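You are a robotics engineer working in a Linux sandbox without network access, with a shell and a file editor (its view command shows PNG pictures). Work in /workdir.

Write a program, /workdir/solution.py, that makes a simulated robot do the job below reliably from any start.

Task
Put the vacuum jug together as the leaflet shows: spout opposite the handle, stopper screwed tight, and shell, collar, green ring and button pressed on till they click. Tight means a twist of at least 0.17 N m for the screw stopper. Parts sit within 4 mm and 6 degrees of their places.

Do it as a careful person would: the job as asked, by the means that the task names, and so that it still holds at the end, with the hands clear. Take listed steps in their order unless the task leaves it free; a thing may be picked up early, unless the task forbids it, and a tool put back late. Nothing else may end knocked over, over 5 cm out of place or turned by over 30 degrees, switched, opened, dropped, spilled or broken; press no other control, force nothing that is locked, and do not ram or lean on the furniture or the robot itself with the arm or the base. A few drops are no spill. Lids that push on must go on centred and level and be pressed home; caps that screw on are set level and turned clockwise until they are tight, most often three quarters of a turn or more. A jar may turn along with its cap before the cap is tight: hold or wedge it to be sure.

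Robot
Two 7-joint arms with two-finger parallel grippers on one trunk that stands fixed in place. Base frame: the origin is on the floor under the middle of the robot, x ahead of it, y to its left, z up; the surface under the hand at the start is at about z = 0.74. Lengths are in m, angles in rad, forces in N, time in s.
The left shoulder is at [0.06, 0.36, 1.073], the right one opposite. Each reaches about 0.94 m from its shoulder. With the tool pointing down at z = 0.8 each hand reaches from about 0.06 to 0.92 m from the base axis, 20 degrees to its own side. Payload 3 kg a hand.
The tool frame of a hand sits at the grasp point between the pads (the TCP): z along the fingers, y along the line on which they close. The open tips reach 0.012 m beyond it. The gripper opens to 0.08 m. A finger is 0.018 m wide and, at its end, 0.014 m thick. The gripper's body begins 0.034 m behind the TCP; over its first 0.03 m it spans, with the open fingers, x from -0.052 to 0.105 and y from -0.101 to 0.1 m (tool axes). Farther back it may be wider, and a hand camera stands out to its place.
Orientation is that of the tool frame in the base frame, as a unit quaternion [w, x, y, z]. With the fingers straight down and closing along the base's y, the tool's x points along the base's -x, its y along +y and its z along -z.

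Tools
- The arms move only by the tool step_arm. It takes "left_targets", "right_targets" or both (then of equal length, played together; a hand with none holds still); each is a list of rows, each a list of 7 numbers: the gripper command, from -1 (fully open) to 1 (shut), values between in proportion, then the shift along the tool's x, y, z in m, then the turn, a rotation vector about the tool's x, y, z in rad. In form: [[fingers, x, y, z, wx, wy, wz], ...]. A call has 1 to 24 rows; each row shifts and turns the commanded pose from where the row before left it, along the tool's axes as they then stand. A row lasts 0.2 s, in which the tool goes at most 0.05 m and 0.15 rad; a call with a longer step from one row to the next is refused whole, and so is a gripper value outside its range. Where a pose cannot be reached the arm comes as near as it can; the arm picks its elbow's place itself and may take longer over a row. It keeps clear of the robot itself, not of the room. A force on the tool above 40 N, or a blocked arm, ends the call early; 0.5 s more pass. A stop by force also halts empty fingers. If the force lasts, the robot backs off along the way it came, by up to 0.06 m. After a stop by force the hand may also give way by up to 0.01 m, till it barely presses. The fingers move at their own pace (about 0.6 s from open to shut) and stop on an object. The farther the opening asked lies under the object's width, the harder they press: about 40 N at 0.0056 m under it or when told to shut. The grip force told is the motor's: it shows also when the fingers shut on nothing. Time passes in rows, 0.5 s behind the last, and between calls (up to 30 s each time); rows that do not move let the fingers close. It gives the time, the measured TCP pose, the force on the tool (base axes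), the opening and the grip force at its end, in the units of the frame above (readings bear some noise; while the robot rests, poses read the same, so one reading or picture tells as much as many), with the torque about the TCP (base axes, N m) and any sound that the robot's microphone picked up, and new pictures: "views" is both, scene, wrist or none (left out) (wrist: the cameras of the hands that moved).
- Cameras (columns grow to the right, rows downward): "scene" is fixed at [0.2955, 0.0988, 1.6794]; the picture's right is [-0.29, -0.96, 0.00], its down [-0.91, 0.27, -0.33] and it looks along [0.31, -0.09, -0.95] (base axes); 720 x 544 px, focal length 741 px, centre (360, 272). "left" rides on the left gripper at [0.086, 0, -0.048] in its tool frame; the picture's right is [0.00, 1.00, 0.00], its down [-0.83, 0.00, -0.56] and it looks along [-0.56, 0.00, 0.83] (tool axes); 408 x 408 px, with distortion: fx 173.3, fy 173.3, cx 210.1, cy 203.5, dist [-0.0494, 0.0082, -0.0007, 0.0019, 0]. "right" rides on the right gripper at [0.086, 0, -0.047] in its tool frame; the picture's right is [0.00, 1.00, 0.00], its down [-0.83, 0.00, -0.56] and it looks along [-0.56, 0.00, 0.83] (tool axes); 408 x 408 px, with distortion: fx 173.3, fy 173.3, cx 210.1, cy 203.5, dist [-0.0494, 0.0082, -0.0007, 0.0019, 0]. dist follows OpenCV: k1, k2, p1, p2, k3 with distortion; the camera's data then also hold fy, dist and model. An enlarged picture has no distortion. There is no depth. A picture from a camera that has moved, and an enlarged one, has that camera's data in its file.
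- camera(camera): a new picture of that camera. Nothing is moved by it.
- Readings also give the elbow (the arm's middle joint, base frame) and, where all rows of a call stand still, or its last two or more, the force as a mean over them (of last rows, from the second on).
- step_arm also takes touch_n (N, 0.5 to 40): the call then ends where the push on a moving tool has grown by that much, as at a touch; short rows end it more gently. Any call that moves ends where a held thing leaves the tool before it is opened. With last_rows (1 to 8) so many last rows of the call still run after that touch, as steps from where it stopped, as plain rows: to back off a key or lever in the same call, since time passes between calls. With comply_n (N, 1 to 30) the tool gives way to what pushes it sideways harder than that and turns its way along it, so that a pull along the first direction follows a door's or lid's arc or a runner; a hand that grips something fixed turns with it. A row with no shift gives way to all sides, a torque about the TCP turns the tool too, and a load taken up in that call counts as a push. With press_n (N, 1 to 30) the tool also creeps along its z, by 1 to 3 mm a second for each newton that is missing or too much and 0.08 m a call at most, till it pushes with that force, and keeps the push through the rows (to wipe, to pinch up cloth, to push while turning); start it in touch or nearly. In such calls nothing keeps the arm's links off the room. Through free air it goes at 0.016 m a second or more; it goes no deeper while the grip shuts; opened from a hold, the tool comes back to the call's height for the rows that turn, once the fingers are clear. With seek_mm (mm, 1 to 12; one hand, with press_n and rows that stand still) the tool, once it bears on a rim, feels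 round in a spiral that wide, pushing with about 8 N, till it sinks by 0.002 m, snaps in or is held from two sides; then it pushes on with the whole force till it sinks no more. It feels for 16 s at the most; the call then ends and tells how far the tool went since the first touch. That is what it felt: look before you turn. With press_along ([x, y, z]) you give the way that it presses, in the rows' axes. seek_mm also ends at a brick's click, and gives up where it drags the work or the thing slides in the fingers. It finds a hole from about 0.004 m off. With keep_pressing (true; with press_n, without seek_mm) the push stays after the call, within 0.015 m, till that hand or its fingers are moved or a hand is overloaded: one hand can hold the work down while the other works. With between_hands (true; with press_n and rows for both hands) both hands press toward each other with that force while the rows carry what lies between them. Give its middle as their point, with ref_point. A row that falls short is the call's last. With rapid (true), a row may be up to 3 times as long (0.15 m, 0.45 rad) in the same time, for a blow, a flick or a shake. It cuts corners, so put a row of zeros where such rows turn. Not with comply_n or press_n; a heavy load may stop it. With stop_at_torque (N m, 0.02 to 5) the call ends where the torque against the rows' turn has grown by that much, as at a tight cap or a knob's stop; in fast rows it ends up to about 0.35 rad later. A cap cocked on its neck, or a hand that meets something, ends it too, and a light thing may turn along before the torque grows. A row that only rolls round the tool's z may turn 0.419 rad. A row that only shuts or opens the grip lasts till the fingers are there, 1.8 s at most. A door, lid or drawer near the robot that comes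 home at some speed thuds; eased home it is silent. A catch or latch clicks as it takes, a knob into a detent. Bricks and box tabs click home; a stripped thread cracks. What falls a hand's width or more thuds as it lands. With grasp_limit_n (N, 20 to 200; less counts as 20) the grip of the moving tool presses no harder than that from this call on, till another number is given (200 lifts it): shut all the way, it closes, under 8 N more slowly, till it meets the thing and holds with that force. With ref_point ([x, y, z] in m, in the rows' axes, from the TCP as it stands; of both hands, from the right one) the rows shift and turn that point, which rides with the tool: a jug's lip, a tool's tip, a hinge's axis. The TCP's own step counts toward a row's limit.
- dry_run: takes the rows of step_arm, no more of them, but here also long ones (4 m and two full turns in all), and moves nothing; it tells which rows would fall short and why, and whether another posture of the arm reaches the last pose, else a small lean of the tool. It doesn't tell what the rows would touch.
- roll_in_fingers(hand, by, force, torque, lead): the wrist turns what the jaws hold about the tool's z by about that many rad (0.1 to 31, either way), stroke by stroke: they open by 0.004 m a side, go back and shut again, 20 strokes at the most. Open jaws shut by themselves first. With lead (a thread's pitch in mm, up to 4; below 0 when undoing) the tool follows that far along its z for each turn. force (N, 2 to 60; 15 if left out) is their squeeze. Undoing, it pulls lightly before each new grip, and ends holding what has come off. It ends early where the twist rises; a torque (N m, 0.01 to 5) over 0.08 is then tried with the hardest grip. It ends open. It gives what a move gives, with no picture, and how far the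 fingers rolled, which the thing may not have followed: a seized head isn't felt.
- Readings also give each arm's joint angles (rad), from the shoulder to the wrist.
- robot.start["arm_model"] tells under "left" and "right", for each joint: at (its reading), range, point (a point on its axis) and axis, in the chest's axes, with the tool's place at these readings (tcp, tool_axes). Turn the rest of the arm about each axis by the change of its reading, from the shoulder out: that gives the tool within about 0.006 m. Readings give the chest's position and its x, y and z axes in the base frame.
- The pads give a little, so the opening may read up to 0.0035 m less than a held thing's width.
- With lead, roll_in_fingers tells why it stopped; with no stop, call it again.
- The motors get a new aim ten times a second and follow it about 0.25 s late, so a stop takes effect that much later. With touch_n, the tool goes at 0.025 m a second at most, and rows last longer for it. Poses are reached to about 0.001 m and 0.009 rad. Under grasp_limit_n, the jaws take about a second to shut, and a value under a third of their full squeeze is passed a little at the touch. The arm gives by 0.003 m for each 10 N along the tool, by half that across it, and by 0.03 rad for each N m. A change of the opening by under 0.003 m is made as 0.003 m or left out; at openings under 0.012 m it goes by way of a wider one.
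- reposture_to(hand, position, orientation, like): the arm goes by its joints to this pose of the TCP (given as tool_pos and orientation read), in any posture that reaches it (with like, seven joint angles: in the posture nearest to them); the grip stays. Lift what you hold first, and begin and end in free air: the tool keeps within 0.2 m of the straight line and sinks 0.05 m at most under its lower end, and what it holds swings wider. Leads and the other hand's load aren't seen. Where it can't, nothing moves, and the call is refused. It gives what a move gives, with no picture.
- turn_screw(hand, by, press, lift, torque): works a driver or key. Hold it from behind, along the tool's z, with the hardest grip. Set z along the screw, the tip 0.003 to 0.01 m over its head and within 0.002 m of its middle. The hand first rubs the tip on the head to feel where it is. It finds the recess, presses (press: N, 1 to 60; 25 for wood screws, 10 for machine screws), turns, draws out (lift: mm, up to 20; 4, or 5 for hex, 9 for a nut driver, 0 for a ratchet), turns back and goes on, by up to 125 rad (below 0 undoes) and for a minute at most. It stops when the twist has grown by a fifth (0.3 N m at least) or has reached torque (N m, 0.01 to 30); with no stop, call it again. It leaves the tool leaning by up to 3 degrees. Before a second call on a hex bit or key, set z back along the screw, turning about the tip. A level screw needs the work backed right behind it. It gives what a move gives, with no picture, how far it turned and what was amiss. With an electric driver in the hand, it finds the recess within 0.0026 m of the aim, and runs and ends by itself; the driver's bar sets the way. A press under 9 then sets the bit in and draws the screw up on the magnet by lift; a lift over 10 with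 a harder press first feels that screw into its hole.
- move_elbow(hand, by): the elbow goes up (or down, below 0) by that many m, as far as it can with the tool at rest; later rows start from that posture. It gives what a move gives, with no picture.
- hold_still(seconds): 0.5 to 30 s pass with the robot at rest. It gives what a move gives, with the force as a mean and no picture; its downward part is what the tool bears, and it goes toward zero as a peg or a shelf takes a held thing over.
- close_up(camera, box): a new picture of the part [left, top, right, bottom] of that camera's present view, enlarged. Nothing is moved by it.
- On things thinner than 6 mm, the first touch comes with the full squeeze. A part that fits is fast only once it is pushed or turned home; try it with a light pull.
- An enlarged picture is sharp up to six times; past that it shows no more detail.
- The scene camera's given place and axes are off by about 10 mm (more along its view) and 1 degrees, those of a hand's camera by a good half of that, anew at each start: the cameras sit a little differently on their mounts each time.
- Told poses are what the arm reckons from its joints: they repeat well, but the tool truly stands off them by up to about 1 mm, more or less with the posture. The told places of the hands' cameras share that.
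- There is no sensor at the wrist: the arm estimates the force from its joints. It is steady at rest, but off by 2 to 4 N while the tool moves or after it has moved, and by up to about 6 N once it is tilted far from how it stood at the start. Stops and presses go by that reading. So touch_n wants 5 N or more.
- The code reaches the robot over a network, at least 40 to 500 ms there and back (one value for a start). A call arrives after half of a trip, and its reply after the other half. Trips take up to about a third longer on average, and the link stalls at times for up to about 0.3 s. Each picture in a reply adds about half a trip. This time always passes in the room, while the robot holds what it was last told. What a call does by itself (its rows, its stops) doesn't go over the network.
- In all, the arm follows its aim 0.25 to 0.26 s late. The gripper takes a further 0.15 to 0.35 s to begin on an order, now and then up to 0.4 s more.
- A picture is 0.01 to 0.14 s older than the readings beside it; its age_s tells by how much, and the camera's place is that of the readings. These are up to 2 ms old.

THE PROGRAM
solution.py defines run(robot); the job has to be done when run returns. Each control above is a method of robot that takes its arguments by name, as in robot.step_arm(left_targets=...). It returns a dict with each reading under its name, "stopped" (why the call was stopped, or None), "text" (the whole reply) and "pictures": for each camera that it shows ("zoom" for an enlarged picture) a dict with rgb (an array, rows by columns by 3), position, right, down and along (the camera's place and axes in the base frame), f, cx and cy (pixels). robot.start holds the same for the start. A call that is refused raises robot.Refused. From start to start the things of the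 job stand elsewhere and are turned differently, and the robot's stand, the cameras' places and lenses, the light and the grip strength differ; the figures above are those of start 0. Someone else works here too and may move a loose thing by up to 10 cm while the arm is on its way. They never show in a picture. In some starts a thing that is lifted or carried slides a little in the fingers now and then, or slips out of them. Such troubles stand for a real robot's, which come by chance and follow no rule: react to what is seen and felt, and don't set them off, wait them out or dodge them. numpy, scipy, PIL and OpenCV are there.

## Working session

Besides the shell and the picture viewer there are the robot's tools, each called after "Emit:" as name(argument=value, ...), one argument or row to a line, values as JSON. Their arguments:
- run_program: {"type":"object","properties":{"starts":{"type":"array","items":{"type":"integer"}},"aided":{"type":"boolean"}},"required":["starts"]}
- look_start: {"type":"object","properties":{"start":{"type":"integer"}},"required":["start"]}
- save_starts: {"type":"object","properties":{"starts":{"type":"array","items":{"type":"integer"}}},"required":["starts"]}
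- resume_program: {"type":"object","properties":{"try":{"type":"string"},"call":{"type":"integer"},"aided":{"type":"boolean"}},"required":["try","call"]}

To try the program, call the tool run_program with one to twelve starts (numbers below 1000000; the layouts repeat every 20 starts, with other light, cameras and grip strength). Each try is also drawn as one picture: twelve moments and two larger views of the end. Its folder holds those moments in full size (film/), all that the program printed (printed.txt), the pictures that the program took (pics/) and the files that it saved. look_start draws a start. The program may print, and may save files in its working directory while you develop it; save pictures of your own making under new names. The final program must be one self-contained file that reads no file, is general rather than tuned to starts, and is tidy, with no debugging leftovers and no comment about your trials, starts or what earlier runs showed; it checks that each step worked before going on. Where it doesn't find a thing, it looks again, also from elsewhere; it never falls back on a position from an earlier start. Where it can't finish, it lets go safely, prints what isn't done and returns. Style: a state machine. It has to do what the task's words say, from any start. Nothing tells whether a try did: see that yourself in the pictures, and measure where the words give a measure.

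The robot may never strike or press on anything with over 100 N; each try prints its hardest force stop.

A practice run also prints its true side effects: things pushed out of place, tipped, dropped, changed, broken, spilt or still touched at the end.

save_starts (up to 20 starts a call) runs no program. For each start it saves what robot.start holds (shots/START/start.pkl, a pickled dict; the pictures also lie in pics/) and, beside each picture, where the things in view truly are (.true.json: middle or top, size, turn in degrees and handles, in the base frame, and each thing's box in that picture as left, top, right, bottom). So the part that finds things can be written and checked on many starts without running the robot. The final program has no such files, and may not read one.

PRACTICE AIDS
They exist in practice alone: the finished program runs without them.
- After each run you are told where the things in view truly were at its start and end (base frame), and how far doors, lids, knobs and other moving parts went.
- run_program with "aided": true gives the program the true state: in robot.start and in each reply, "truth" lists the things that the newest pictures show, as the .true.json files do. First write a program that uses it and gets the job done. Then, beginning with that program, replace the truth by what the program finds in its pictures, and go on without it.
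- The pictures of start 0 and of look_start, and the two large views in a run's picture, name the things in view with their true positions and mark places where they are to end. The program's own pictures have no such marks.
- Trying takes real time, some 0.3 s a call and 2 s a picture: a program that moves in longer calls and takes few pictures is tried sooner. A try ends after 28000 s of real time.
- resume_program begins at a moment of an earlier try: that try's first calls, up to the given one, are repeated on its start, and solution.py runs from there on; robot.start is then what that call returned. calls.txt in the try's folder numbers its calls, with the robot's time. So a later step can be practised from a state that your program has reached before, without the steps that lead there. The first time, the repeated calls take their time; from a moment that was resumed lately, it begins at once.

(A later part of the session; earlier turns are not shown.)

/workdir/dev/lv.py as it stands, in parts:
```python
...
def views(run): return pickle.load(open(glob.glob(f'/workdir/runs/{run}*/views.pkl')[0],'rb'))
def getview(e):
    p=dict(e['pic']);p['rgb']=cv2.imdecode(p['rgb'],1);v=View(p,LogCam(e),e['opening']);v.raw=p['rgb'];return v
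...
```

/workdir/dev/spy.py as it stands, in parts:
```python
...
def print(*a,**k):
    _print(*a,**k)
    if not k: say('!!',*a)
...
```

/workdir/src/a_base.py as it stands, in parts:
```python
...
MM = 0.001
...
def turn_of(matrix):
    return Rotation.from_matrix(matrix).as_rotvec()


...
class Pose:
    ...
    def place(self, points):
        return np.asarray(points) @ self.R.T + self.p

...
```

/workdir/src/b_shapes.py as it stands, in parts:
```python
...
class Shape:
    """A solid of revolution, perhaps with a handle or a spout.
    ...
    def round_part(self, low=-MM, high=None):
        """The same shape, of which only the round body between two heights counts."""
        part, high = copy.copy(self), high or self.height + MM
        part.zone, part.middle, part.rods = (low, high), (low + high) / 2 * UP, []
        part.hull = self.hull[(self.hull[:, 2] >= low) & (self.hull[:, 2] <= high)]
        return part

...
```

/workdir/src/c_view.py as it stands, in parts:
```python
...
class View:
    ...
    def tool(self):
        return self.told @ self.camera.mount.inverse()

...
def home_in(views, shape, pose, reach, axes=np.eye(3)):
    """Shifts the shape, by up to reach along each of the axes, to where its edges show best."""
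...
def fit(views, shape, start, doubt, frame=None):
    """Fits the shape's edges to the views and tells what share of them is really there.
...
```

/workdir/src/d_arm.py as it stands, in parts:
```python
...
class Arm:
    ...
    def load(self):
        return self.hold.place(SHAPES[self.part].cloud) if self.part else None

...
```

```bash
cd /workdir; sed -n 300,600p src/h_job.py; cat dev/spy.py dev/sum.py dev/ed.py dev/mk.py
```

```text
    def seek_jug(self):
        """With a part in the hand, looks from high up for where the jug has gone."""
        arm, world = self.arm, self.world
        jug = world.parts["foot"].p
        height = max(top(name, world.parts[name])[2] for name in world.fitted) - TABLE_Z + 0.16 + SHAPES[arm.part].height
        self.views = []
        for swing, back in ((0.9, 0.0), (0.3, 0.2), (0.0, -0.08), (-0.9, 0.1), (-1.8, 0.0)):
            yaw = bearing(jug - arm.shoulder) + arm.sign * swing + 0.3 * (self.troubles % 2)
            tool = vantage(arm, jug, yaw, world.obstacles(), back, max(height, 0.3))
            if tool:
                self.travel(arm.pose.at_height(max(arm.pose.p[2], tool.p[2])))
                self.travel(tool)
                self.views.append(arm.hide_part(arm.look_around()))
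        self.find_jug(world.obstacles(*world.fitted))
        return self.carry

    # ------------------------------------------------------------ states: moving a part

    def choose(self):
        if self.unchecked:
            return self.inspect
        if not self.world.to_do or self.spent:
            return self.finish
        self.move, self.setbacks = self.world.next_move(), 0
        return self.approach

    def approach(self):
        """Looks at the part from close by, and brings the open fingers over it."""
        world, (kind, name, arm, hold) = self.world, self.move[:4]
        self.use(arm)
        pose = world.parts[name]
        tool = pose @ hold.inverse()
        if not self.rehearse(tool):
            return self.choose
        arm.set_fingers(pins(name, pose)[1] if kind == DRAG else approach_opening(name, pose))
        if pose.tilt > 1:
            seen = self.measure(SHAPES[name], pose, [tool.raised(0.14), tool.raised(0.07)],
                                [0.008, 0.008, 0], doubt(2 * MM, 0, 0, 0.03))
        else:
            seen = self.measure(CLOSE[name], pose, [self.overhead(top(name, pose), tool), tool.raised(0.045)],
                                [0.008, 0.008, 0.002], doubt(MM, MM))
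        if seen is None:
            raise Trouble(f"the {name} is no longer where it was")
        if name == "collar":
            seen = self.measure_yaw(name, seen)
        world.parts[name] = seen
        tool = seen.at_height(pose.p[2]) @ hold.inverse()
        if arm.pose.p[2] > tool.p[2] + 0.08:
            self.travel(tool.raised(0.045))
        arm.move(tool.raised(0.035), step=0.02)
        if arm.descend(arm.pose.p[2] - tool.p[2], 0.005) > (8 * MM if kind == DRAG else 3 * MM):
            arm.barred.append(tool)
            raise Trouble(f"something is in the way over the {name}")
        return self.drag if kind == DRAG else self.pick

    def drag(self):
        """Pins the part with the fingertips and slides it. It may lag behind, so it is looked for anew."""
        arm, move = self.arm, self.move
        goal = (move.target @ move.hold.inverse()).at_height(arm.pose.p[2])
        rows = [arm.row()] * 5 + arm.rows(arm.sweep(arm.pose, goal), 0.008)
        arm.play(rows, press_n=LIGHT_PRESS, press_along=(-UP @ arm.pose.R).tolist())
        self.world.parts[move.name] = move.target
        arm.move(arm.pose.raised(0.07), step=0.02)
        return self.survey

    def pick(self):
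        arm, name, hold = self.arm, self.move.name, self.move.hold
        step, middle = STEPS[name], CLOSE[name].middle
        arm.grip(0, grasp_limit_n=step.squeeze)
        if not (arm.gripping and -0.008 < arm.opening - step.width < 0.002):
            raise Trouble(f"the fingers have missed the {name}")
        pose = self.world.parts.pop(name)
        arm.part, arm.hold = name, arm.pose.inverse() @ pose
        arm.hold.p[1] += hold.place(middle)[1] - arm.hold.place(middle)[1]
        arm.move(arm.pose.raised(0.16 if pose.tilt > 1 else 0.03), step=0.012)
        self.check_hold()
        return self.carry

    def carry(self):
        """Decides, by how the part really sits in the hand, where and how it is to be set down."""
        arm, world, name = self.arm, self.world, self.arm.part
        if self.move.kind == FIT:
            first_choices = [(FIT, world.seats(name), 0.0)]
        else:
            first_choices = [(ASIDE, targets, gap) for target in [self.move.target] if target
                             for targets, gap in (([target], SAFE), (any_way_round(target.p), TIGHT))]
        others = ((ASIDE, any_way_round(spot), TIGHT) for spot in world.spots(name))
        for kind, targets, least_gap in itertools.chain(first_choices, others):
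            move = world.placing(kind, name, arm, arm.hold, targets, ROOMY)
            if move.gap > least_gap:
                if not self.rehearse(move.target @ arm.hold.inverse()):
                    return self.carry
                self.move = move
                return self.aim if kind == FIT else self.set_aside
        raise Trouble(f"there is no place for the {name}")

    def set_aside(self):
        arm, name, target = self.arm, self.move.name, self.move.target
        for _ in range(3):
            self.travel(target.raised(0.03) @ arm.hold.inverse())
            if self.measure_hold() and arm.part_pose.tilt < 0.03:
                break
        arm.move(target.raised(0.012) @ arm.hold.inverse(), step=0.01)
        arm.descend(arm.part_pose.p[2] - TABLE_Z + 3 * MM, 1.5 * MM)
        pose = arm.part_pose
        if pose.p[2] > TABLE_Z + 8 * MM:
            self.world.fixtures = np.vstack([self.world.fixtures, pose.p])
            self.move = self.move._replace(target=None)
            raise Trouble(f"something is in the way under the {name}")
        self.world.parts[name] = upright(pose.p, pose.yaw).at_height(TABLE_Z)
        self.let_go()
        return self.choose

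    # ------------------------------------------------------------ states: fitting a part

    def aim(self):
        """Measures, with the hand that holds the part, where the jug stands."""
        arm, world, name, target = self.arm, self.world, self.move.name, self.move.target
        step = STEPS[name]
        tool, onto = target @ arm.hold.inverse(), world.parts[step.onto]
        tools = [self.overhead(top(step.onto, onto), tool)] + [tool.raised(step.entry + 0.02)] * (name != "shell")
        seen = self.measure(FITTED[step.onto], onto, tools, [0.006, 0.006, 0.002], doubt(MM, MM))
        if seen is None:
            self.jug_lost = True
            raise Trouble("the jug is no longer where it was")
        world.place_jug(seen.p)
        self.move = self.move._replace(target=Pose(seen.at_height(target.p[2]).p, target.R))
        return self.sleeve if name == "shell" else self.insert

    def sleeve(self):
        """Lowers the shell over the liner, and aims its neck at the liner's and its skirt at the foot."""
        arm, target, foot = self.arm, self.move.target, self.world.parts["foot"]
        self.travel(target.raised(0.182) @ arm.hold.inverse())
        self.check_hold()
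        arm.move(target.raised(0.175) @ arm.hold.inverse())
        if arm.descend(0.13, 0.005) > 3 * MM:
            raise Trouble("the shell does not go over the liner")
        self.check_hold()
        self.views[0].hide(arm.part_pose.place(SHAPES["shell"].hull))
        shape = SHAPES["foot"]
        seen, quality = fit(self.views, shape, home_in(self.views, shape, foot, [3 * MM, 3 * MM, 0]), doubt(MM, 0))
        if quality >= PLAIN:
            base = seen.at_height(target.p[2]).p
            leaning = turn_between(UP, target.place(SHELL_BORE_Z * UP) - base)
            self.move = self.move._replace(target=Pose(base, leaning @ target.R))
        return self.insert

    def insert(self):
        arm, name, target = self.arm, self.move.name, self.move.target
        step = STEPS[name]
        self.latched_before, self.twists = self.latched, []
        self.line_up(target.raised(step.entry + 3 * MM))
        for feel in (False, True):
            if feel:
                arm.play([arm.row()] * 2, press_n=8, seek_mm=3)
            arm.descend(arm.pose.p[2] - (target.p[2] + step.grasp + step.rest - 2 * MM), 1.5 * MM)
            if arm.part_pose.p[2] - target.p[2] < step.rest + 3 * MM:
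                arm.part, self.unchecked, self.setbacks = None, name, 0
                return self.screw if name == "stopper" else self.release if step.pusher is None else self.press
        raise Trouble(f"the {name} does not go in")

    def press(self):
        """Presses the part on till it clicks: in the grip, and if that slips, with the fingertips."""
        arm, name = self.arm, self.move.name
        self.push_home(28)
        self.let_go()
        if self.latched <= self.latched_before:
            arm.grip(STEPS[name].pusher)
            arm.descend(0.06, 1.5 * MM)
            self.push_home(33)
            arm.move(arm.pose.raised(0.04), step=0.02)
        return self.inspect

    def screw(self):
        """Turns the stopper clockwise till the twist rises.

        The hand presses the jug to the table, so that it turns along only at well over the twist asked for.
        """
        arm, twists = self.arm, self.twists
        grasp = self.world.seats("stopper")[0].raised(0.037)
        first, last = len(twists), len(twists) + (13 if twists else 45)
        for regrip in range(7):
            if regrip or arm.roll_left(1) < 1 or not arm.gripping:
                self.grip_anew(grasp)
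            pressing = dict(press_n=LIGHT_PRESS, press_along=arm.press_way.tolist(), keep_pressing=True)
            arm.play([arm.row()] * 5, **pressing)
            done = False
            while not done and arm.gripping and arm.roll_left(1) > 0.3 and arm.pose.p[2] > grasp.p[2] - 5.5 * MM:
                pressing["press_along"] = arm.press_way.tolist()
                arm.play([arm.row(spin=[0, 0, 0.12])] * 3, **pressing)
                twists.append(arm.twist)
                done = len(twists) >= last or self.twist_rise(1) > 0.55 or (len(twists) >= first + 3 and self.twist_rise(3) > 0.2)
            arm.play([arm.row(-arm.GIVE * LIGHT_PRESS * arm.press_way)])
            if done:
                break
        return self.release

    def twist_rise(self, strokes):
        """By how much the twist of the last strokes lies over that of the free turns."""
        return np.mean(self.twists[-strokes:]) - np.median(self.twists[:-3]) if len(self.twists) > 8 else 0.0

    def grip_anew(self, grasp):
        """Opens the fingers, winds the wrist back and takes the stopper again."""
        arm = self.arm
        arm.grip(0.066)
        start = tool_down(grasp.p, facing(arm.pose))
        if apart(arm.pose.p, grasp.p) > 0.005:
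            self.travel(start.raised(0.04))
        back = max(arm.roll_left(-1), 0)
        arm.move(*(start.turned(-by) for by in np.linspace(0, back, 20)))
        arm.settle(start.turned(-back))
        arm.grip(0, grasp_limit_n=200)
        if abs(arm.opening - STEPS["stopper"].width) > 2.5 * MM:
            raise Trouble("the fingers have missed the stopper")

    def release(self):
        self.let_go()
        return self.inspect

    def inspect(self):
        """Checks from two sides that the part sits level and at its height."""
        world, (_, name, arm, hold, target, _) = self.world, self.move
        self.use(arm)
        seat = world.parts[name] = upright(world.seats(name)[0].p, target.yaw)
        tool = seat.turned(0.4 * self.setbacks) @ hold.inverse()
        tool = tool_down(tool.p, facing(arm.pose if name == "stopper" and not self.setbacks else tool))
        seen = self.measure(FITTED[name], seat.raised(3 * MM), [tool.raised(0.045), self.overhead(top(name, seat), tool)],
                            [0.004, 0.004, 0.007], doubt(MM, MM, 0.03))
        if seen is None:
            self.jug_lost, self.setbacks = True, self.setbacks + 1
            self.unchecked = name if self.setbacks < 2 else None
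            raise Trouble(f"the {name} is not to be seen in the jug")
        home = seen.p[2] - seat.p[2] < 2.5 * MM and seen.tilt < 0.07
        if not home and name != "stopper":
            world.parts[name], self.unchecked = upright(seen.p, seat.yaw), None
            self.troubles += 1
            return self.choose
        if name in ("shell", "seal", "collar", "stopper"):
            before = world.parts["shell"]
            shell = world.parts["shell"] = self.measure_yaw("shell", Pose(seen.at_height(before.p[2]).p, before.R))
            world.place_jug(seen.p, shell.yaw)
            if name == "collar" and abs(wrap(self.measure_yaw(name, upright(seen.p, seat.yaw)).yaw - shell.yaw)) > 0.1:
                self.doubts.append("the spout does not seem to be opposite the handle")
            if name == "stopper" and not (home and (abs(wrap(shell.yaw - before.yaw)) > 0.25 or self.twist_rise(1) > 0.55)):
                self.troubles += 1
                return self.finish if self.spent or len(self.twists) > 80 else self.screw
        world.fitted.append(name)
        world.place_jug(world.parts["foot"].p)
        self.unchecked = None
        return self.choose

    # ------------------------------------------------------------ states: trouble and the end

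    def recover(self):
        """Gets the hand clear and takes the job up again. A part that keeps giving trouble is set down first."""
        arm = self.arm
        if self.troubles > MOST_TROUBLES + 3:
            return self.finish
        arm.play([arm.row()] * 3)
        if not arm.part:
            arm.grip(min(arm.opening + 0.008, arm.WIDEST))
        if arm.pose.p[2] < 1.0 + 0.1 * (arm.part == "shell"):
            arm.move(arm.pose.raised(0.2 if arm.part == "shell" else 0.1), step=0.02)
        if arm.part:
            self.setbacks += 1
            if self.move.kind == FIT and (self.setbacks > 2 or self.spent):
                self.move = self.move._replace(kind=ASIDE, target=None)
            return self.seek_jug if self.jug_lost and not self.spent else self.carry
        if self.spent:
            return self.finish
        return self.inspect if self.unchecked and not self.jug_lost else self.survey

    def finish(self):
        """Takes both hands clear. What is still held is lowered till it rests."""
        arm = self.arm
        if arm.part:
            arm.descend(arm.part_pose.p[2] - TABLE_Z + 3 * MM, 3 * MM)
            self.let_go()
        for arm in sorted(self.arms, key=lambda arm: arm is not self.arm):
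            self.park(arm)


def run(robot):
    Job(robot).run()

# ---------------------------------------------------------------- dev spy
import pickle, time as _time, traceback
np.set_printoptions(suppress=True, precision=2, linewidth=200)
_out=open('log.txt','w')
def say(*a): print(*a,file=_out,flush=True)
def mm(v): return (np.asarray(v)*1e3).round(1)
class Spy:
    def __init__(s,robot): s.robot=robot;s.start=robot.start;s.n=0;s.Refused=robot.Refused;s.t=0;s.pic=None
    def __getattr__(s,k):
        def call(**a):
            s.n+=1;o=getattr(s.robot,k)(**a);s.t=o.get('t',s.t)
            for h in ('left','right'):
                if k!='dry_run' and (h+'_targets' in a or a.get('hand')==h): _joints.append((s.n,h,o[h+'_tool_pos'],o[h+'_orientation'],o[h+'_elbow'],o[h+'_joint angles']))
            if o.get('pictures'): s.pic=list(o['pictures'].values())[0]
            odd=[l[:230] for l in o['text'].split('\n') if not l.startswith(('left_','right_','left ','right ','chest','t:','stops so far'))]
            if k=='move_elbow': pass
            elif k=='dry_run':
                if 'every row is in reach' not in o['text']: say('      # DRY',s.n,o['text'][:400])
            elif k not in('close_up','camera') and odd:
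                h='left' if 'left_targets' in a else 'right';say('      #',s.n,'touch' if 'changed by as much' in odd[0] and len(odd)==1 else [x.replace('; the commanded pose is now the measured one','') for x in odd],'z%.1f F%.1f w%.1f'%(o[h+'_tool_pos'][2]*1e3-740,o[h+'_force'][2],o[h+'_grip_width']*1e3))
            return o
        return call
_views=[];_q=[];_joints=[]
_view=Arm.view
def view(s,picture):
    v=_view(s,picture);v.idx=len(_views)
    _views.append(dict(pic={k:(cv2.imencode('.jpg',x,[1,97,cv2.IMWRITE_JPEG_SAMPLING_FACTOR,cv2.IMWRITE_JPEG_SAMPLING_FACTOR_444])[1] if k=='rgb' else x) for k,x in picture.items()},hand=s.side,opening=s.opening,call=s.robot.n,
        fix=(s.camera.fix.p,s.camera.fix.R),mount=(s.camera.mount.p,s.camera.mount.R),held=s.part and (s.part,s.hold.p.copy(),s.hold.R)))
    return v
Arm.view=view
_look=Arm.look_at
def look_at(s,shape,pose,margin):
    v=_look(s,shape,pose,margin);_views[-1].update(name=[k for k,x in SHAPES.items() if x.outline is shape.outline][0],zone=shape.zone,pose=(pose.p,pose.R));return v
Arm.look_at=look_at
_fit=fit
def fit(*a,**k):
    r=_fit(*a,**k);_q.append(r[1]);return r
def wrapm(cls,name,before=None,after=None):
    f=getattr(cls,name)
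    def g(s,*a,**k):
        del _q[:];b=before and before(s,*a,**k);r=f(s,*a,**k)
        if after: after(s,b,r,*a,**k)
        return r
    g.__name__=name;setattr(cls,name,g)
def qs(n=4): return 'q '+' '.join('%.2f'%x for x in _q[-n:])+' v%d'%(len(_views)-1)
wrapm(Job,'measure',None,lambda s,b,r,sh,g,*a:say('   measure',_views[-1]['name'],r and '%s z%.1f tilt %.3f'%(mm(r.p-g.p),r.p[2]*1e3-740,r.tilt),qs(5)))
wrapm(Job,'measure_yaw',None,lambda s,b,r,n,g,*a:say('   yaw',n,'%.1f d%.1f'%(np.degrees(r.yaw),np.degrees(wrap(r.yaw-g.yaw))),qs(2)))
wrapm(Job,'measure_hold',lambda s:s.arm.hold,lambda s,b,r:say('   hold',mm(s.arm.hold.place(CLOSE[s.arm.part].middle)-b.place(CLOSE[s.arm.part].middle)),mm(turn_of(s.arm.hold.R@b.R.T)),'w%.1f'%(s.arm.opening*1e3),qs(3)))
wrapm(Job,'line_up',None,lambda s,b,r,g:say('   lined',mm(s.arm.part_pose.p-g.p),mm(s.arm.part_pose.axis-g.axis)[:2]))
_play=Arm.play
def play(s,rows,**o):
    _play(s,rows,**o)
    if o.get('keep_pressing'): _out.write(' %.2f/%.1f/%.0f'%(s.twist,s.pose.p[2]*1e3-740,s.push))
Arm.play=play
wrapm(Arm,'unwind',None,lambda s,b,r:say('   UNWIND',s.side,s.pose.p,np.round(s.joints,2)))
wrapm(Job,'grip_anew',None,lambda s,b,r,g:say('   regrip w%.1f'%(s.arm.opening*1e3),mm(s.arm.pose.p-g.p)))
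wrapm(Job,'push_home',lambda s,m:(s.robot.n,s.arm.pose.p[2]),lambda s,b,r,m:say('   push',s.robot.n-b[0],'dz',mm(s.arm.pose.p[2]-b[1]),s.latched-s.latched_before,'F%.1f'%s.arm.push))
_desc=Arm.descend
def descend(s,d,st):
    r=_desc(s,d,st);say('   descend',mm(d),'short',mm(r),'F%.1f'%s.push);return r
Arm.descend=descend
_cal=calibrate
def calibrate(cam,views,foot):
    r=_cal(cam,views,foot);say('   cal',mm(cam.fix.p),mm(turn_of(cam.fix.R)),mm(r[0].p),r[1],'of',len(views),qs(len(views)));return r
def pk(x): return (x.p,x.R)
def dump(s):
    w=s.world;m=s.move
    pickle.dump(dict(n=s.robot.n,parts={k:pk(p) for k,p in w.parts.items()},fitted=w.fitted,fixtures=w.fixtures,table=w.table and {k:v for k,v in w.table.__dict__.items() if k!='cells'},arm=s.arms.index(s.arm),
      move=m and (m.name,s.arms.index(m.arm),pk(m.hold),m.target and pk(m.target),m.kind,m.gap),unchecked=s.unchecked,extra=dict(troubles=s.troubles,twists=s.twists,latched_before=s.latched_before),heard=[a.heard for a in s.arms],
      arms=[(pk(a.camera.fix),pk(a.camera.mount),a.fingers,a.bias,a.part,pk(a.hold)) for a in s.arms]),open('state_%03d.pkl'%s.robot.n,'wb'))
def enter(name):
    def f(s):
        m=s.move
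        say('%s c%d t%.0f'%(name,s.robot.n,s.robot.t),*([m.name,m.arm.side,'fits' if m.kind==FIT else m.kind+str(m.target.p[:2]),'gap %d'%(m.gap*1e3),'lean %.2f'%np.arccos(min(1,-m.hold.axis[2]))] if name in('approach','aim','set_aside') else []))
        if name in('choose','aim'): dump(s)
    return f
for _n in 'survey calibrate locate seek_jug choose approach drag carry set_aside aim sleeve insert press screw release inspect recover finish'.split():
    wrapm(Job,_n,enter(_n),(lambda s,b,r:say('   ',' '.join('%s%s'%(k[:4],mm(p.place(SHAPES[k].middle)[:2]).round().astype(int)) for k,p in s.world.parts.items()))) if _n=='locate' else None)
_print=print
def print(*a,**k):
    _print(*a,**k)
    if not k: say('!!',*a)
def run(robot):
    r=Spy(robot)
    try: Job(r).run()
    finally:
        import resource;_print('calls',r.n,'MB',resource.getrusage(0).ru_maxrss>>10);pickle.dump(_joints,open('joints.pkl','wb'));pickle.dump(_views,open('views.pkl','wb'))
# summary of runs: sum.py 033
import sys,glob,re
for d in sorted(glob.glob(f'/workdir/runs/{sys.argv[1]}_start*')):
    L=open(d+'/log.txt').read().split('\n')
    ev=[];state=''
    for l in L:
        if re.match(r'[a-z_]+ c\d+',l): state=l;
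        if re.match(r'(approach|aim) ',l): part=l.split()[3]
        if 'since the first touch' in l: ev.append('seek:'+part)
        if re.search('DRY|pop|thud|crack|leant|blocked|force on the tool was|above',l): ev.append(state.split()[0]+':'+re.sub(r'.*# ','',l)[:110])
        if l.startswith('!!') and 'put together' not in l: ev.append(state.split()[1]+l[2:90])
    moves=[l.split()[3][:4]+l.split()[4][0].upper()+('' if 'fits' in l else '@' if 'drag' in l else '~') for l in L if l.startswith('approach ')]
    print(d.split('/')[-1],state,' '.join(moves));[print('      ',e) for e in ev[:int(sys.argv[2]) if len(sys.argv)>2 else 8]]
B,C,D,Ee,F,G,H=['/workdir/src/%s.py'%n for n in 'b_shapes c_view d_arm e_room f_find g_plan h_job'.split()]
A='/workdir/src/a_base.py';S='/workdir/dev/spy.py'
def sub(f,a,b,n=1):
    s=open(f).read();assert a in s,(f,a);assert n==0 or s.count(a)==1,('many',a);open(f,'w').write(s.replace(a,b))
def between(f,a,b,new):
    s=open(f).read();i=s.index(a);j=s.index(b,i+1);open(f,'w').write(s[:i]+new+s[j:])
import sys,glob,os
src='\n'.join(open(f).read().rstrip('\n')+'\n' for f in sorted(glob.glob('/workdir/src/[a-z]_*.py')) if os.path.basename(f)[0]<=sys.argv[1])
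open('/workdir/solution.py','w').write(src+''.join('\n'+open(f).read() for f in sys.argv[2:]))
```

```bash
cd /workdir; cat dev/x16.py; cat dev/x15.py; cat dev/lv.py; grep -n "basket" -A14 runs/048_start108/log.txt | sed -n 1,120p | cut -c1-220
```

```text
from lv import *
BORE=copy.copy(SHAPES['seal']);BORE.rims=np.array([(14.5,14),(14.5,0)])*MM;BORE=BORE.round_part()
for d in sorted(glob.glob('/workdir/runs/04[568]_start*')):
    try: V=pickle.load(open(d+'/views.pkl','rb'))
    except: continue
    I=[i for i,e in enumerate(V) if e.get('name')=='collar' and e['held'] and e['held'][0]=='basket'];out=[]
    for i in I[::2]:
        vs=[getview(V[i]),getview(V[i+1])];g=Pose(*V[i]['pose']);sh=FITTED['collar']
        c,q=fit(vs,sh,home_in(vs,sh,g,[.003,.003,.002]),doubt(MM,MM))
        s0=upright(c.p).raised(.009)
        s,qs=fit(vs[:1],BORE,home_in(vs[:1],BORE,s0,[.002,.002,0]),doubt(MM,0))
        out.append('%s q%.2f'%(((s.p-s0.p)[:2]*1e3).round(1),qs))
    L=open(d+'/log.txt').read();seg=L[L.index('basket',L.index('aim c',L.rindex('approach c',0,L.index('basket right fits gap') if 0 else len(L)) if 0 else 0)):]
    import re
    m=re.search(r'aim c\d+ t\d+ basket.*?(inspect|recover)',L,re.S).group(0)
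    print(d[-12:],out,re.findall(r'lined \[[^\]]*\]',m),m.count('touch'))
from harness import *
r=FakeRobot(0);A={h:Arm(r,h) for h in('left','right')}
ds=sorted(glob.glob(f'/workdir/runs/{sys.argv[1]}_start*'));rows=[]
for d in ds:
    J=pickle.load(open(d+'/joints.pkl','rb'));row=[]
    for h in A:
        K=[j for j in J if j[1]==h];dev=[];im=np.full((240,660,3),255,np.uint8)
        for n,_,p,(w,x,y,z),e,q in K:
            dev.append(np.linalg.norm(A[h].posture(Pose(p,Rotation.from_quat([x,y,z,w]).as_matrix()))[0]-e))
        n=np.array([j[0] for j in K]);Q=np.array([j[5] for j in K])
        for y in range(-3,4): cv2.line(im,(0,120-38*y),(660,120-38*y),(215,215,215),1)
        for v,c in ((Q[:,0],(0,0,255)),(Q[:,1],(0,170,0)),(Q[:,2],(255,0,0)),(np.array(dev)*10,(0,0,0))): cv2.polylines(im,[np.c_[n,120-38*v].astype(np.int32)],False,c,1,cv2.LINE_AA)
        cv2.putText(im,d[-8:]+h,(5,15),0,.5,(0,0,0));row.append(im)
    rows.append(np.hstack(row))
cv2.imwrite('/workdir/v/b.png',np.vstack(rows))
# usage: lv.py RUN idx...   shows logged views with model overlays
import sys;sys.path.insert(0,'/workdir/dev')
from harness import *
def views(run): return pickle.load(open(glob.glob(f'/workdir/runs/{run}*/views.pkl')[0],'rb'))
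def getview(e):
    p=dict(e['pic']);p['rgb']=cv2.imdecode(p['rgb'],1);v=View(p,LogCam(e),e['opening']);v.raw=p['rgb'];return v
def draw(e,size=500,over=True):
    v=getview(e);k=size/v.raw.shape[0];img=cv2.resize(v.raw[:,:,::-1],None,fx=k,fy=k,interpolation=cv2.INTER_CUBIC)
    if over and 'name' in e: overlay(v,SHAPES[e['name']],Pose(*e['pose']),img,k=k,apart=12)
    return img
if __name__=='__main__':
    V=views(sys.argv[1]);ims=[]
    for a in sys.argv[2:]:
        i=int(a.rstrip('n'));im=draw(V[i],420,not a.endswith('n'));cv2.putText(im,'v%d c%d'%(i,V[i]['call']),(4,16),0,.55,(0,255,0),1);ims.append(im)
    n=min(4,len(ims))
    while len(ims)%n: ims.append(0*ims[0])
    cv2.imwrite('/workdir/v/a.png',np.vstack([np.hstack(ims[i:i+n]) for i in range(0,len(ims),n)]))
144:approach c335 t603 basket right fits gap 30 lean 0.00
145:   measure basket [-0.1  0.2 -0.2] z-0.2 tilt 0.000 q 0.94 0.94 0.88 0.94 0.84 v120
146-   descend 35.1 short -0.0 F-1.1
147-   hold [-0.   0.2 -0.4] [  1.4 -12.9  -0. ] w6.7 q 0.78 v121
148-carry c345 t620
149:aim c346 t620 basket right fits gap 30 lean 0.01
150-   measure collar [-0.5  0.1 -1. ] z169.0 tilt 0.000 q 0.75 0.78 0.72 0.75 0.79 v123
151-insert c350 t627
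152-   hold [-0.   0.1  0. ] [-0.7 -0.6  0. ] w6.7 q 0.87 v124
153-   lined [ 0.2  0.  -0.1] [-1.   1.6]
154-      # 353 touch z278.1 F-0.6 w6.7
155-      # 354 touch z277.8 F-0.3 w6.7
156-   descend 76.2 short 46.9 F-0.3
157-      # 355 ['the right tool went since the first touch: [0.0013, 0.0002, -0.0025]'] z274.6 F7.6 w6.7
158-      # 356 touch z274.9 F0.7 w6.7
159-   descend 43.7 short 44.0 F0.7
160:!! insert: the basket does not go in
161-recover c356 t655
162-carry c357 t656
163:aim c358 t656 basket right fits gap 30 lean 0.01
164-   measure collar [-0.7 -1.  -0.7] z169.3 tilt 0.000 q 0.77 0.78 0.70 0.74 0.78 v126
165-insert c362 t662
166-   hold [ 0.   0.1 -1.5] [6.1 9.4 0. ] w6.7 q 0.41 v127
167-   hold [ 0.  -0.   0.1] [1.1 4.1 0. ] w6.7 q 0.41 v128
168-   lined [-0.2  0.2 -0.9] [4.6 4.7]
169-      # 367 touch z275.3 F-2.0 w6.7
170-      # 368 touch z275.3 F-1.2 w6.7
171-   descend 74.0 short 44.8 F-1.2
172-      # 369 ['the right tool went since the first touch: [0.0014, 0.0005, -0.0026]'] z272.5 F8.5 w7.0
173-      # 370 touch z272.9 F1.9 w7.0
174-   descend 42.0 short 42.4 F1.9
175:!! insert: the basket does not go in
176-recover c370 t692
177-carry c371 t693
178:aim c372 t693 basket right fits gap 30 lean 0.01
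179-   measure collar [-0.8 -1.1 -0.8] z169.2 tilt 0.000 q 0.77 0.77 0.64 0.75 0.77 v130
180-insert c376 t698
181-   hold [ 0.  -0.1 -2.5] [ 3.  -0.9  0. ] w7.0 q 0.39 v131
182-   hold [-0.  -0.   0.4] [ 0.1  5.  -0. ] w7.0 q 0.38 v132
183-   lined [-0.1  0.  -0.3] [0.7 3.7]
184-      # 381 touch z273.8 F-0.4 w7.0
185-      # 382 touch z273.7 F1.4 w7.0
186-   descend 72.6 short 43.0 F1.4
187-      # 383 ['the right tool went since the first touch: [0.0002, -0.0006, -0.0019]'] z271.6 F7.2 w7.2
188-      # 384 touch z267.6 F2.8 w7.2
189-      # 385 touch z267.5 F0.9 w7.2
190-   descend 40.9 short 36.8 F0.9
191:!! insert: the basket does not go in
192-recover c385 t730
193-carry c386 t731
194:set_aside c387 t731 basket right aside[ 0.5  -0.13] gap 30 lean 0.01
195-   hold [ 0.   0.3 -4.1] [ 1.6 -1.  -0. ] w7.2 q 0.35 v133
196-   descend 14.3 short 1.7 F5.4
197-choose c394 t744
198:approach c394 t744 basket right fits gap 30 lean 0.00
199:   measure basket [-5.4 -4.4 -0.1] z-0.1 tilt 0.000 q 0.96 0.96 0.80 0.96 0.75 v135
200-   descend 34.8 short -0.6 F-1.7
201-   hold [-0.   0.5 -0. ] [  0.8 -13.8  -0. ] w6.7 q 0.85 v136
202-carry c404 t755
203:aim c405 t755 basket right fits gap 30 lean 0.02
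204-   measure collar [-0.6 -1.7 -0.8] z169.2 tilt 0.000 q 0.79 0.79 0.68 0.74 0.80 v138
205-insert c409 t762
206-   hold [-0.  -0.2  0.1] [5.1 1.2 0. ] w6.7 q 0.86 v139
207-   hold [-0.  0. -0.] [-0.  -0.7  0. ] w6.7 q 0.87 v140
208-   hold [-0. -0. -0.] [ 0.  -0.7  0. ] w6.7 q 0.86 v141
209-   hold [-0.   0.   0.1] [-0.1  1.8 -0. ] w6.7 q 0.86 v142
210-   lined [0.2 0.2 0.1] [-0.3  5.1]
211-   descend 76.3 short -0.3 F-0.1
212-release c420 t783
213-inspect c422 t786
214:   measure basket [-0.6 -0.2 -2.8] z143.2 tilt 0.002 q 0.64 0.65 0.83 0.68 0.97 v144
215-choose c426 t789
216-approach c426 t789 stopper left fits gap 20 lean 0.00
217-   measure stopper [0.6 0.4 0.4] z0.4 tilt 0.000 q 0.95 0.95 0.63 0.96 0.71 v146
218-   descend 34.7 short 0.0 F-0.3
219-   hold [ 0.  -0.   0.2] [ 3.2  1.1 -0. ] w50.6 q 0.82 v147
220-carry c437 t810
221-aim c438 t810 stopper left fits gap 30 lean 0.00
222-   measure collar [-0.9 -0.1 -0.7] z169.3 tilt 0.000 q 0.75 0.75 0.67 0.75 0.69 v149
223-insert c442 t816
224-   hold [-0. -0.  0.] [ 1.3  0.9 -0. ] w50.6 q 0.75 v150
225-   hold [-0. -0. -0.] [ 0.5  0.  -0. ] w50.6 q 0.73 v151
226-   hold [-0.  0.  0.] [-0.4 -0.1  0. ] w50.6 q 0.75 v152
227-   lined [-0.1  0.  -0.5] [ 2.5 -0.5]
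228-   descend 26.4 short 2.1 F5.8
```

```bash
cd /workdir/dev; timeout 500 python3 x16.py | cut -c1-250; grep -h "basket\|seal\|collar\|liner" ../runs/048_start108/*.txt | grep -i "middle\|at \[" | head
```

```text
/045_start83 ['[0.3 1. ] q0.83'] ['lined [-0.3  0.1 -0.2]'] 0
/045_start92 ['[ 1.2 -0. ] q0.80'] ['lined [-0.3 -0.3 -0.3]'] 0
/045_start93 ['[ 0.8 -0.2] q0.86'] ['lined [ 0.   0.1 -0.3]'] 0
/045_start96 ['[-0.4 -0.4] q0.93'] ['lined [-0.   0.1 -0. ]'] 0
/046_start80 ['[1.1 1.4] q0.86'] ['lined [ 0.4 -0.2  0.1]'] 0
/046_start84 ['[-0.1 -0.6] q0.92'] ['lined [-0.2 -0.1 -0.6]'] 0
/046_start85 ['[0.9 0.2] q0.90'] ['lined [ 0.2 -0.2  0.2]'] 0
/046_start87 ['[0.7 0.3] q0.91'] ['lined [ 0.2 -0.   0.2]'] 0
/046_start88 ['[ 0.9 -0.5] q0.84'] ['lined [-0.2  0.2  0.4]'] 0
/046_start91 ['[0.4 0.9] q0.92'] ['lined [-0.   0.   0.1]'] 0
/046_start94 ['[-0.   1.1] q0.94'] ['lined [-0.1 -0.1  0.3]'] 0
/046_start95 ['[-0.5 -1.7] q0.74'] ['lined [ 0.1 -0.2  0.2]'] 0
/046_start97 ['[-1.1  0.4] q0.91'] ['lined [ 0.1 -0.   0. ]'] 0
/046_start99 ['[0.1 0.3] q0.92'] ['lined [ 0.5  0.3 -0.2]'] 0
048_start108 ['[0.6 1.4] q0.92', '[ 0.1 -0.5] q0.95', '[ 0.2 -0.6] q0.96', '[-0.1 -0.4] q0.95'] ['lined [ 0.2  0.  -0.1]'] 4
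/048_start86 ['[ 1.6 -0.8] q0.88'] ['lined [-0.1  0.  -0. ]'] 0
/048_start98 ['[1.1 0.7] q0.96'] ['lined [-0.3  0.   0.3]'] 0
```

```bash
cd /workdir/dev; python3 lv.py 048_start108 124 127 131 133 122 125 129 137
```

```text
(no output)
```

View /workdir/v/a.png

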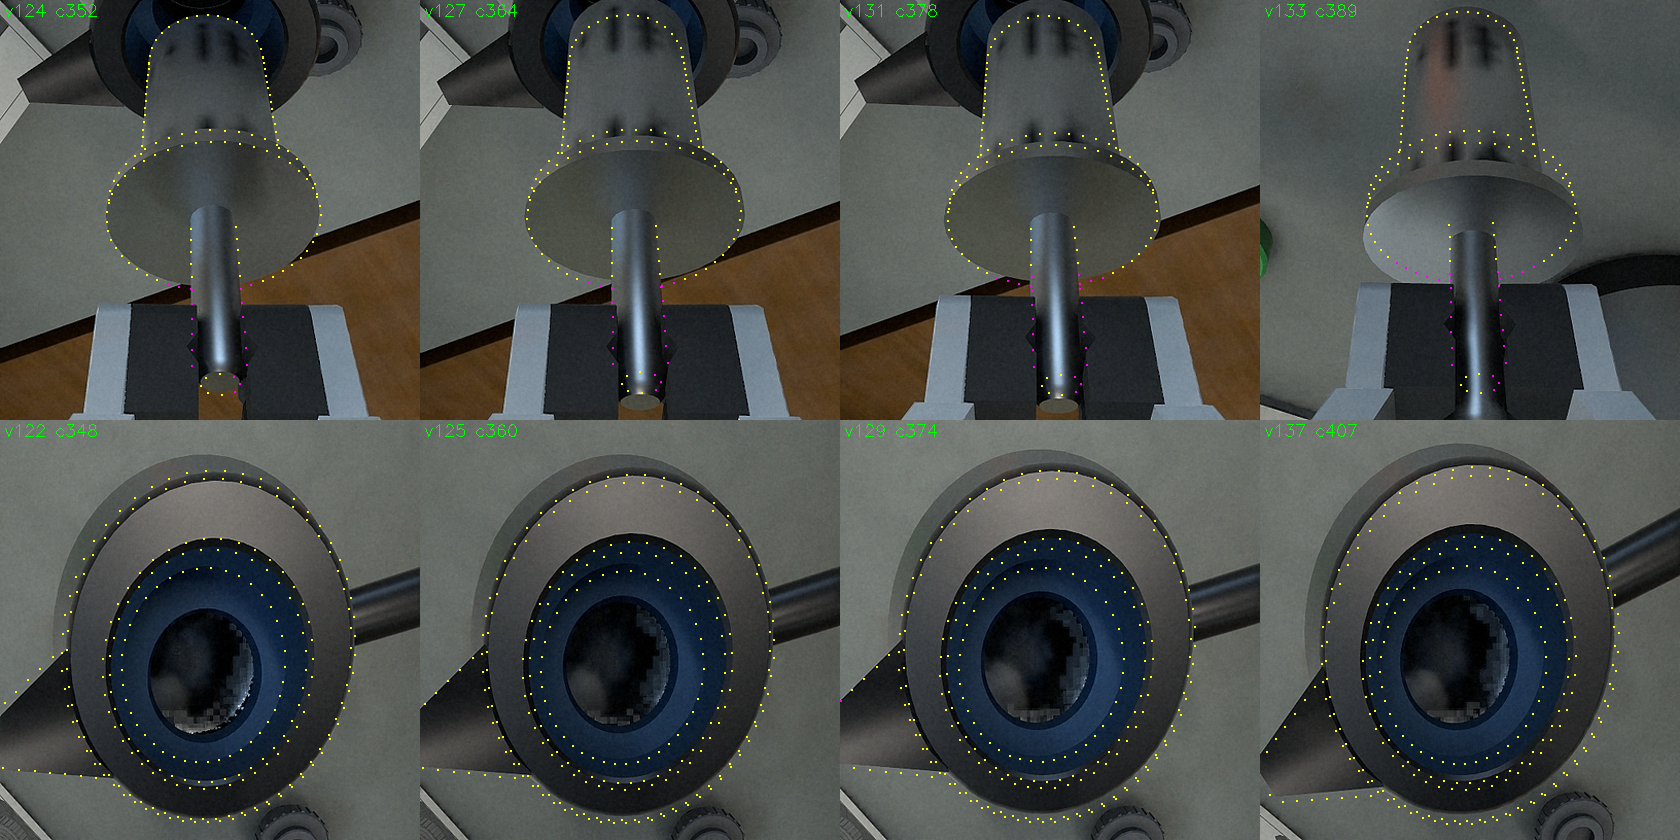

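```bash
cd /workdir/runs; for d in 04[568]_start*; do echo -n "$d "; grep -A3 "approach.*basket" $d/log.txt | grep hold | head -1; done; grep -h "leant\|blocked" 04[5-9]_start*/log.txt | cut -c1-300 | head
```

```text
045_start83    hold [-0.   0.  -0.4] [ 5.2 -7.2  0. ] w6.7 q 0.84 v99
045_start92    hold [-0.   0.4  0.2] [-0.6 -6.9  0. ] w6.7 q 0.76 v122
045_start93    hold [0.  0.1 0.2] [ 1.8 -8.1  0. ] w7.2 q 0.83 v119
045_start96    hold [-0.   0.3 -0.3] [  3.1 -14.2   0. ] w7.0 q 0.85 v132
046_start80    hold [-0.   0.2 -0.4] [-3.7 -9.2  0. ] w6.8 q 0.86 v28
046_start84    hold [-0.   0.4 -0.2] [  1.8 -11.    0. ] w7.1 q 0.84 v116
046_start85    hold [-0.  -0.5 -0.3] [ -2.1 -10.9   0. ] w7.0 q 0.82 v95
046_start86 046_start87    hold [-0.   0.4 -0.5] [-8.1 -9.8 -0. ] w6.9 q 0.74 v100
046_start88    hold [-0.  -0.2 -0.5] [  3.6 -13.5   0. ] w6.9 q 0.82 v118
046_start91    hold [-0.  -0.1  0.1] [ -0.1 -10.8  -0. ] w7.2 q 0.90 v39
046_start94    hold [-0.  -0.1 -0.3] [ -6.5 -11.7  -0. ] w6.8 q 0.78 v104
046_start95    hold [-0.  -0.3 -0.2] [ -2.4 -11.2  -0. ] w7.0 q 0.77 v100
046_start97    hold [-0.  -0.1 -0.9] [  6.7 -14.5  -0. ] w7.0 q 0.87 v107
046_start98 046_start99    hold [-0.   0.4 -0.4] [-7.8 -2.3  0. ] w7.0 q 0.73 v87
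048_start108    hold [-0.   0.2 -0.4] [  1.4 -12.9  -0. ] w6.7 q 0.78 v121
048_start86    hold [-0.   0.1 -0. ] [ 2.3 -8.1  0. ] w6.8 q 0.86 v100
048_start98    hold [-0.  -0.1 -0.4] [  8.1 -15.3  -0. ] w7.0 q 0.85 v28
      # 434 ['the right forearm leant on something, up to 45 N', 'hardest press of base, trunk or arm so far: 45 N', 'stopped in row 5 (right hand): the arm was blocked (forearm on something outside)'] z43.1 F0.0 w59.5
      # 435 ['the right forearm leant on something, up to 43 N', 'hardest press of base, trunk or arm so far: 45 N', 'stopped in row 9 (right hand): the arm was blocked (forearm on something outside)'] z42.5 F-0.8 w59.5
      # 436 ['the right forearm leant on something, up to 9 N', 'hardest press of base, trunk or arm so far: 45 N'] z42.3 F-0.8 w59.5
      # 437 ['the right forearm leant on something, up to 7 N', 'hardest press of base, trunk or arm so far: 45 N'] z42.1 F-0.9 w67.5
      # 438 ['the right forearm leant on something, up to 6 N', 'hardest press of base, trunk or arm so far: 45 N'] z141.9 F-1.7 w67.5
      # 396 ['the right forearm leant on something, up to 38 N', 'hardest press of base, trunk or arm so far: 38 N'] z25.1 F2.5 w58.1
      # 397 ['the right forearm leant on something, up to 46 N', 'hardest press of base, trunk or arm so far: 46 N', 'stopped in row 2 (right hand): the arm was blocked (forearm on something outside)'] z24.4 F1.8 w58.1
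      # 398 ['the right forearm leant on something, up to 6 N', 'hardest press of base, trunk or arm so far: 46 N'] z24.4 F1.8 w58.1
      # 399 ['the right forearm leant on something, up to 6 N', 'hardest press of base, trunk or arm so far: 46 N'] z24.2 F1.5 w66.1
      # 400 ['the right forearm leant on something, up to 6 N', 'hardest press of base, trunk or arm so far: 46 N'] z123.9 F1.4 w66.1
```

```bash
cd /workdir/dev; cat > x17.py <<'E'
from lv import *
data=[]
for d in sorted(glob.glob('/workdir/runs/04[568]_start*')):
    try: V=pickle.load(open(d+'/views.pkl','rb'))
    except: continue
    e=[e for e in V if e.get('name')=='basket' and e['held'] and e['held'][0]=='basket'][0]
    data.append((getview(e),Pose(*e['pose'])))
def mk(zb,rb,z1,z2,rf,zt):
    return Shape([(0,0),(12,0),(rb,zb),(rb,z1),(rf,z1),(rf,z2),(4,z2),(4,zt-1.5),(2.8,zt),(0,zt)],[(rb,zb),(rf,z1),(rf,z2),(2.8,zt)]).round_part()
def ev(p):
    sh=mk(*p);o=[]
    for v,g in data:
        R=v.tool.R
        s,q=fit([v],sh,home_in([v],sh,g,[0,2*MM,5*MM],R),[0,MM,MM,.01,.02,0],Pose(g.place(sh.middle),R))
        o.append([q,turn_of(R.T@s.R@g.R.T@R)[1]*1e3,((s.p-g.p)@R)[2]*1e3])
    o=np.array(o);print(p,o.mean(0).round(3),o.std(0).round(2))
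for p in [(2,14,50,53,19.25,83),(3,14,50,53,19.25,83),(1,14,50,53,19.25,83),(0.1,14,50,53,19.25,83),(2,13.7,50,53,19.25,83),(2,14.2,50,53,19.25,83),(2,14,50,53,19,83),(2,14,50,53,19.5,83),(2,14,50,52.5,19.25,83),(2,14,50.5,53,19.25,83),(2,14,50,53,19.25,82.5)]: ev(p)
E
timeout 500 python3 x17.py
```

```text
(2, 14, 50, 53, 19.25, 83) [  0.815 -10.285  -0.236] [0.05 3.85 0.33]
(3, 14, 50, 53, 19.25, 83) [ 0.842 -1.372 -0.048] [0.05 2.8  0.3 ]
(1, 14, 50, 53, 19.25, 83) [  0.75  -11.188  -0.314] [ 0.05 11.42  0.45]
(0.1, 14, 50, 53, 19.25, 83) [ 0.726 -0.531 -0.032] [0.04 2.52 0.29]
(2, 13.7, 50, 53, 19.25, 83) [ 0.834 -5.408 -0.128] [0.04 3.06 0.31]
(2, 14.2, 50, 53, 19.25, 83) [  0.738 -13.166  -0.317] [0.06 5.05 0.36]
(2, 14, 50, 53, 19, 83) [  0.762 -13.24   -0.237] [0.05 2.27 0.32]
(2, 14, 50, 53, 19.5, 83) [  0.748 -11.042  -0.305] [0.12 4.96 0.32]
(2, 14, 50, 52.5, 19.25, 83) [ 0.752 -9.491 -0.583] [0.05 4.18 0.3 ]
(2, 14, 50.5, 53, 19.25, 83) [  0.76  -11.673  -0.229] [0.05 4.4  0.32]
(2, 14, 50, 53, 19.25, 82.5) [  0.796 -10.911  -0.237] [0.05 3.29 0.33]
```

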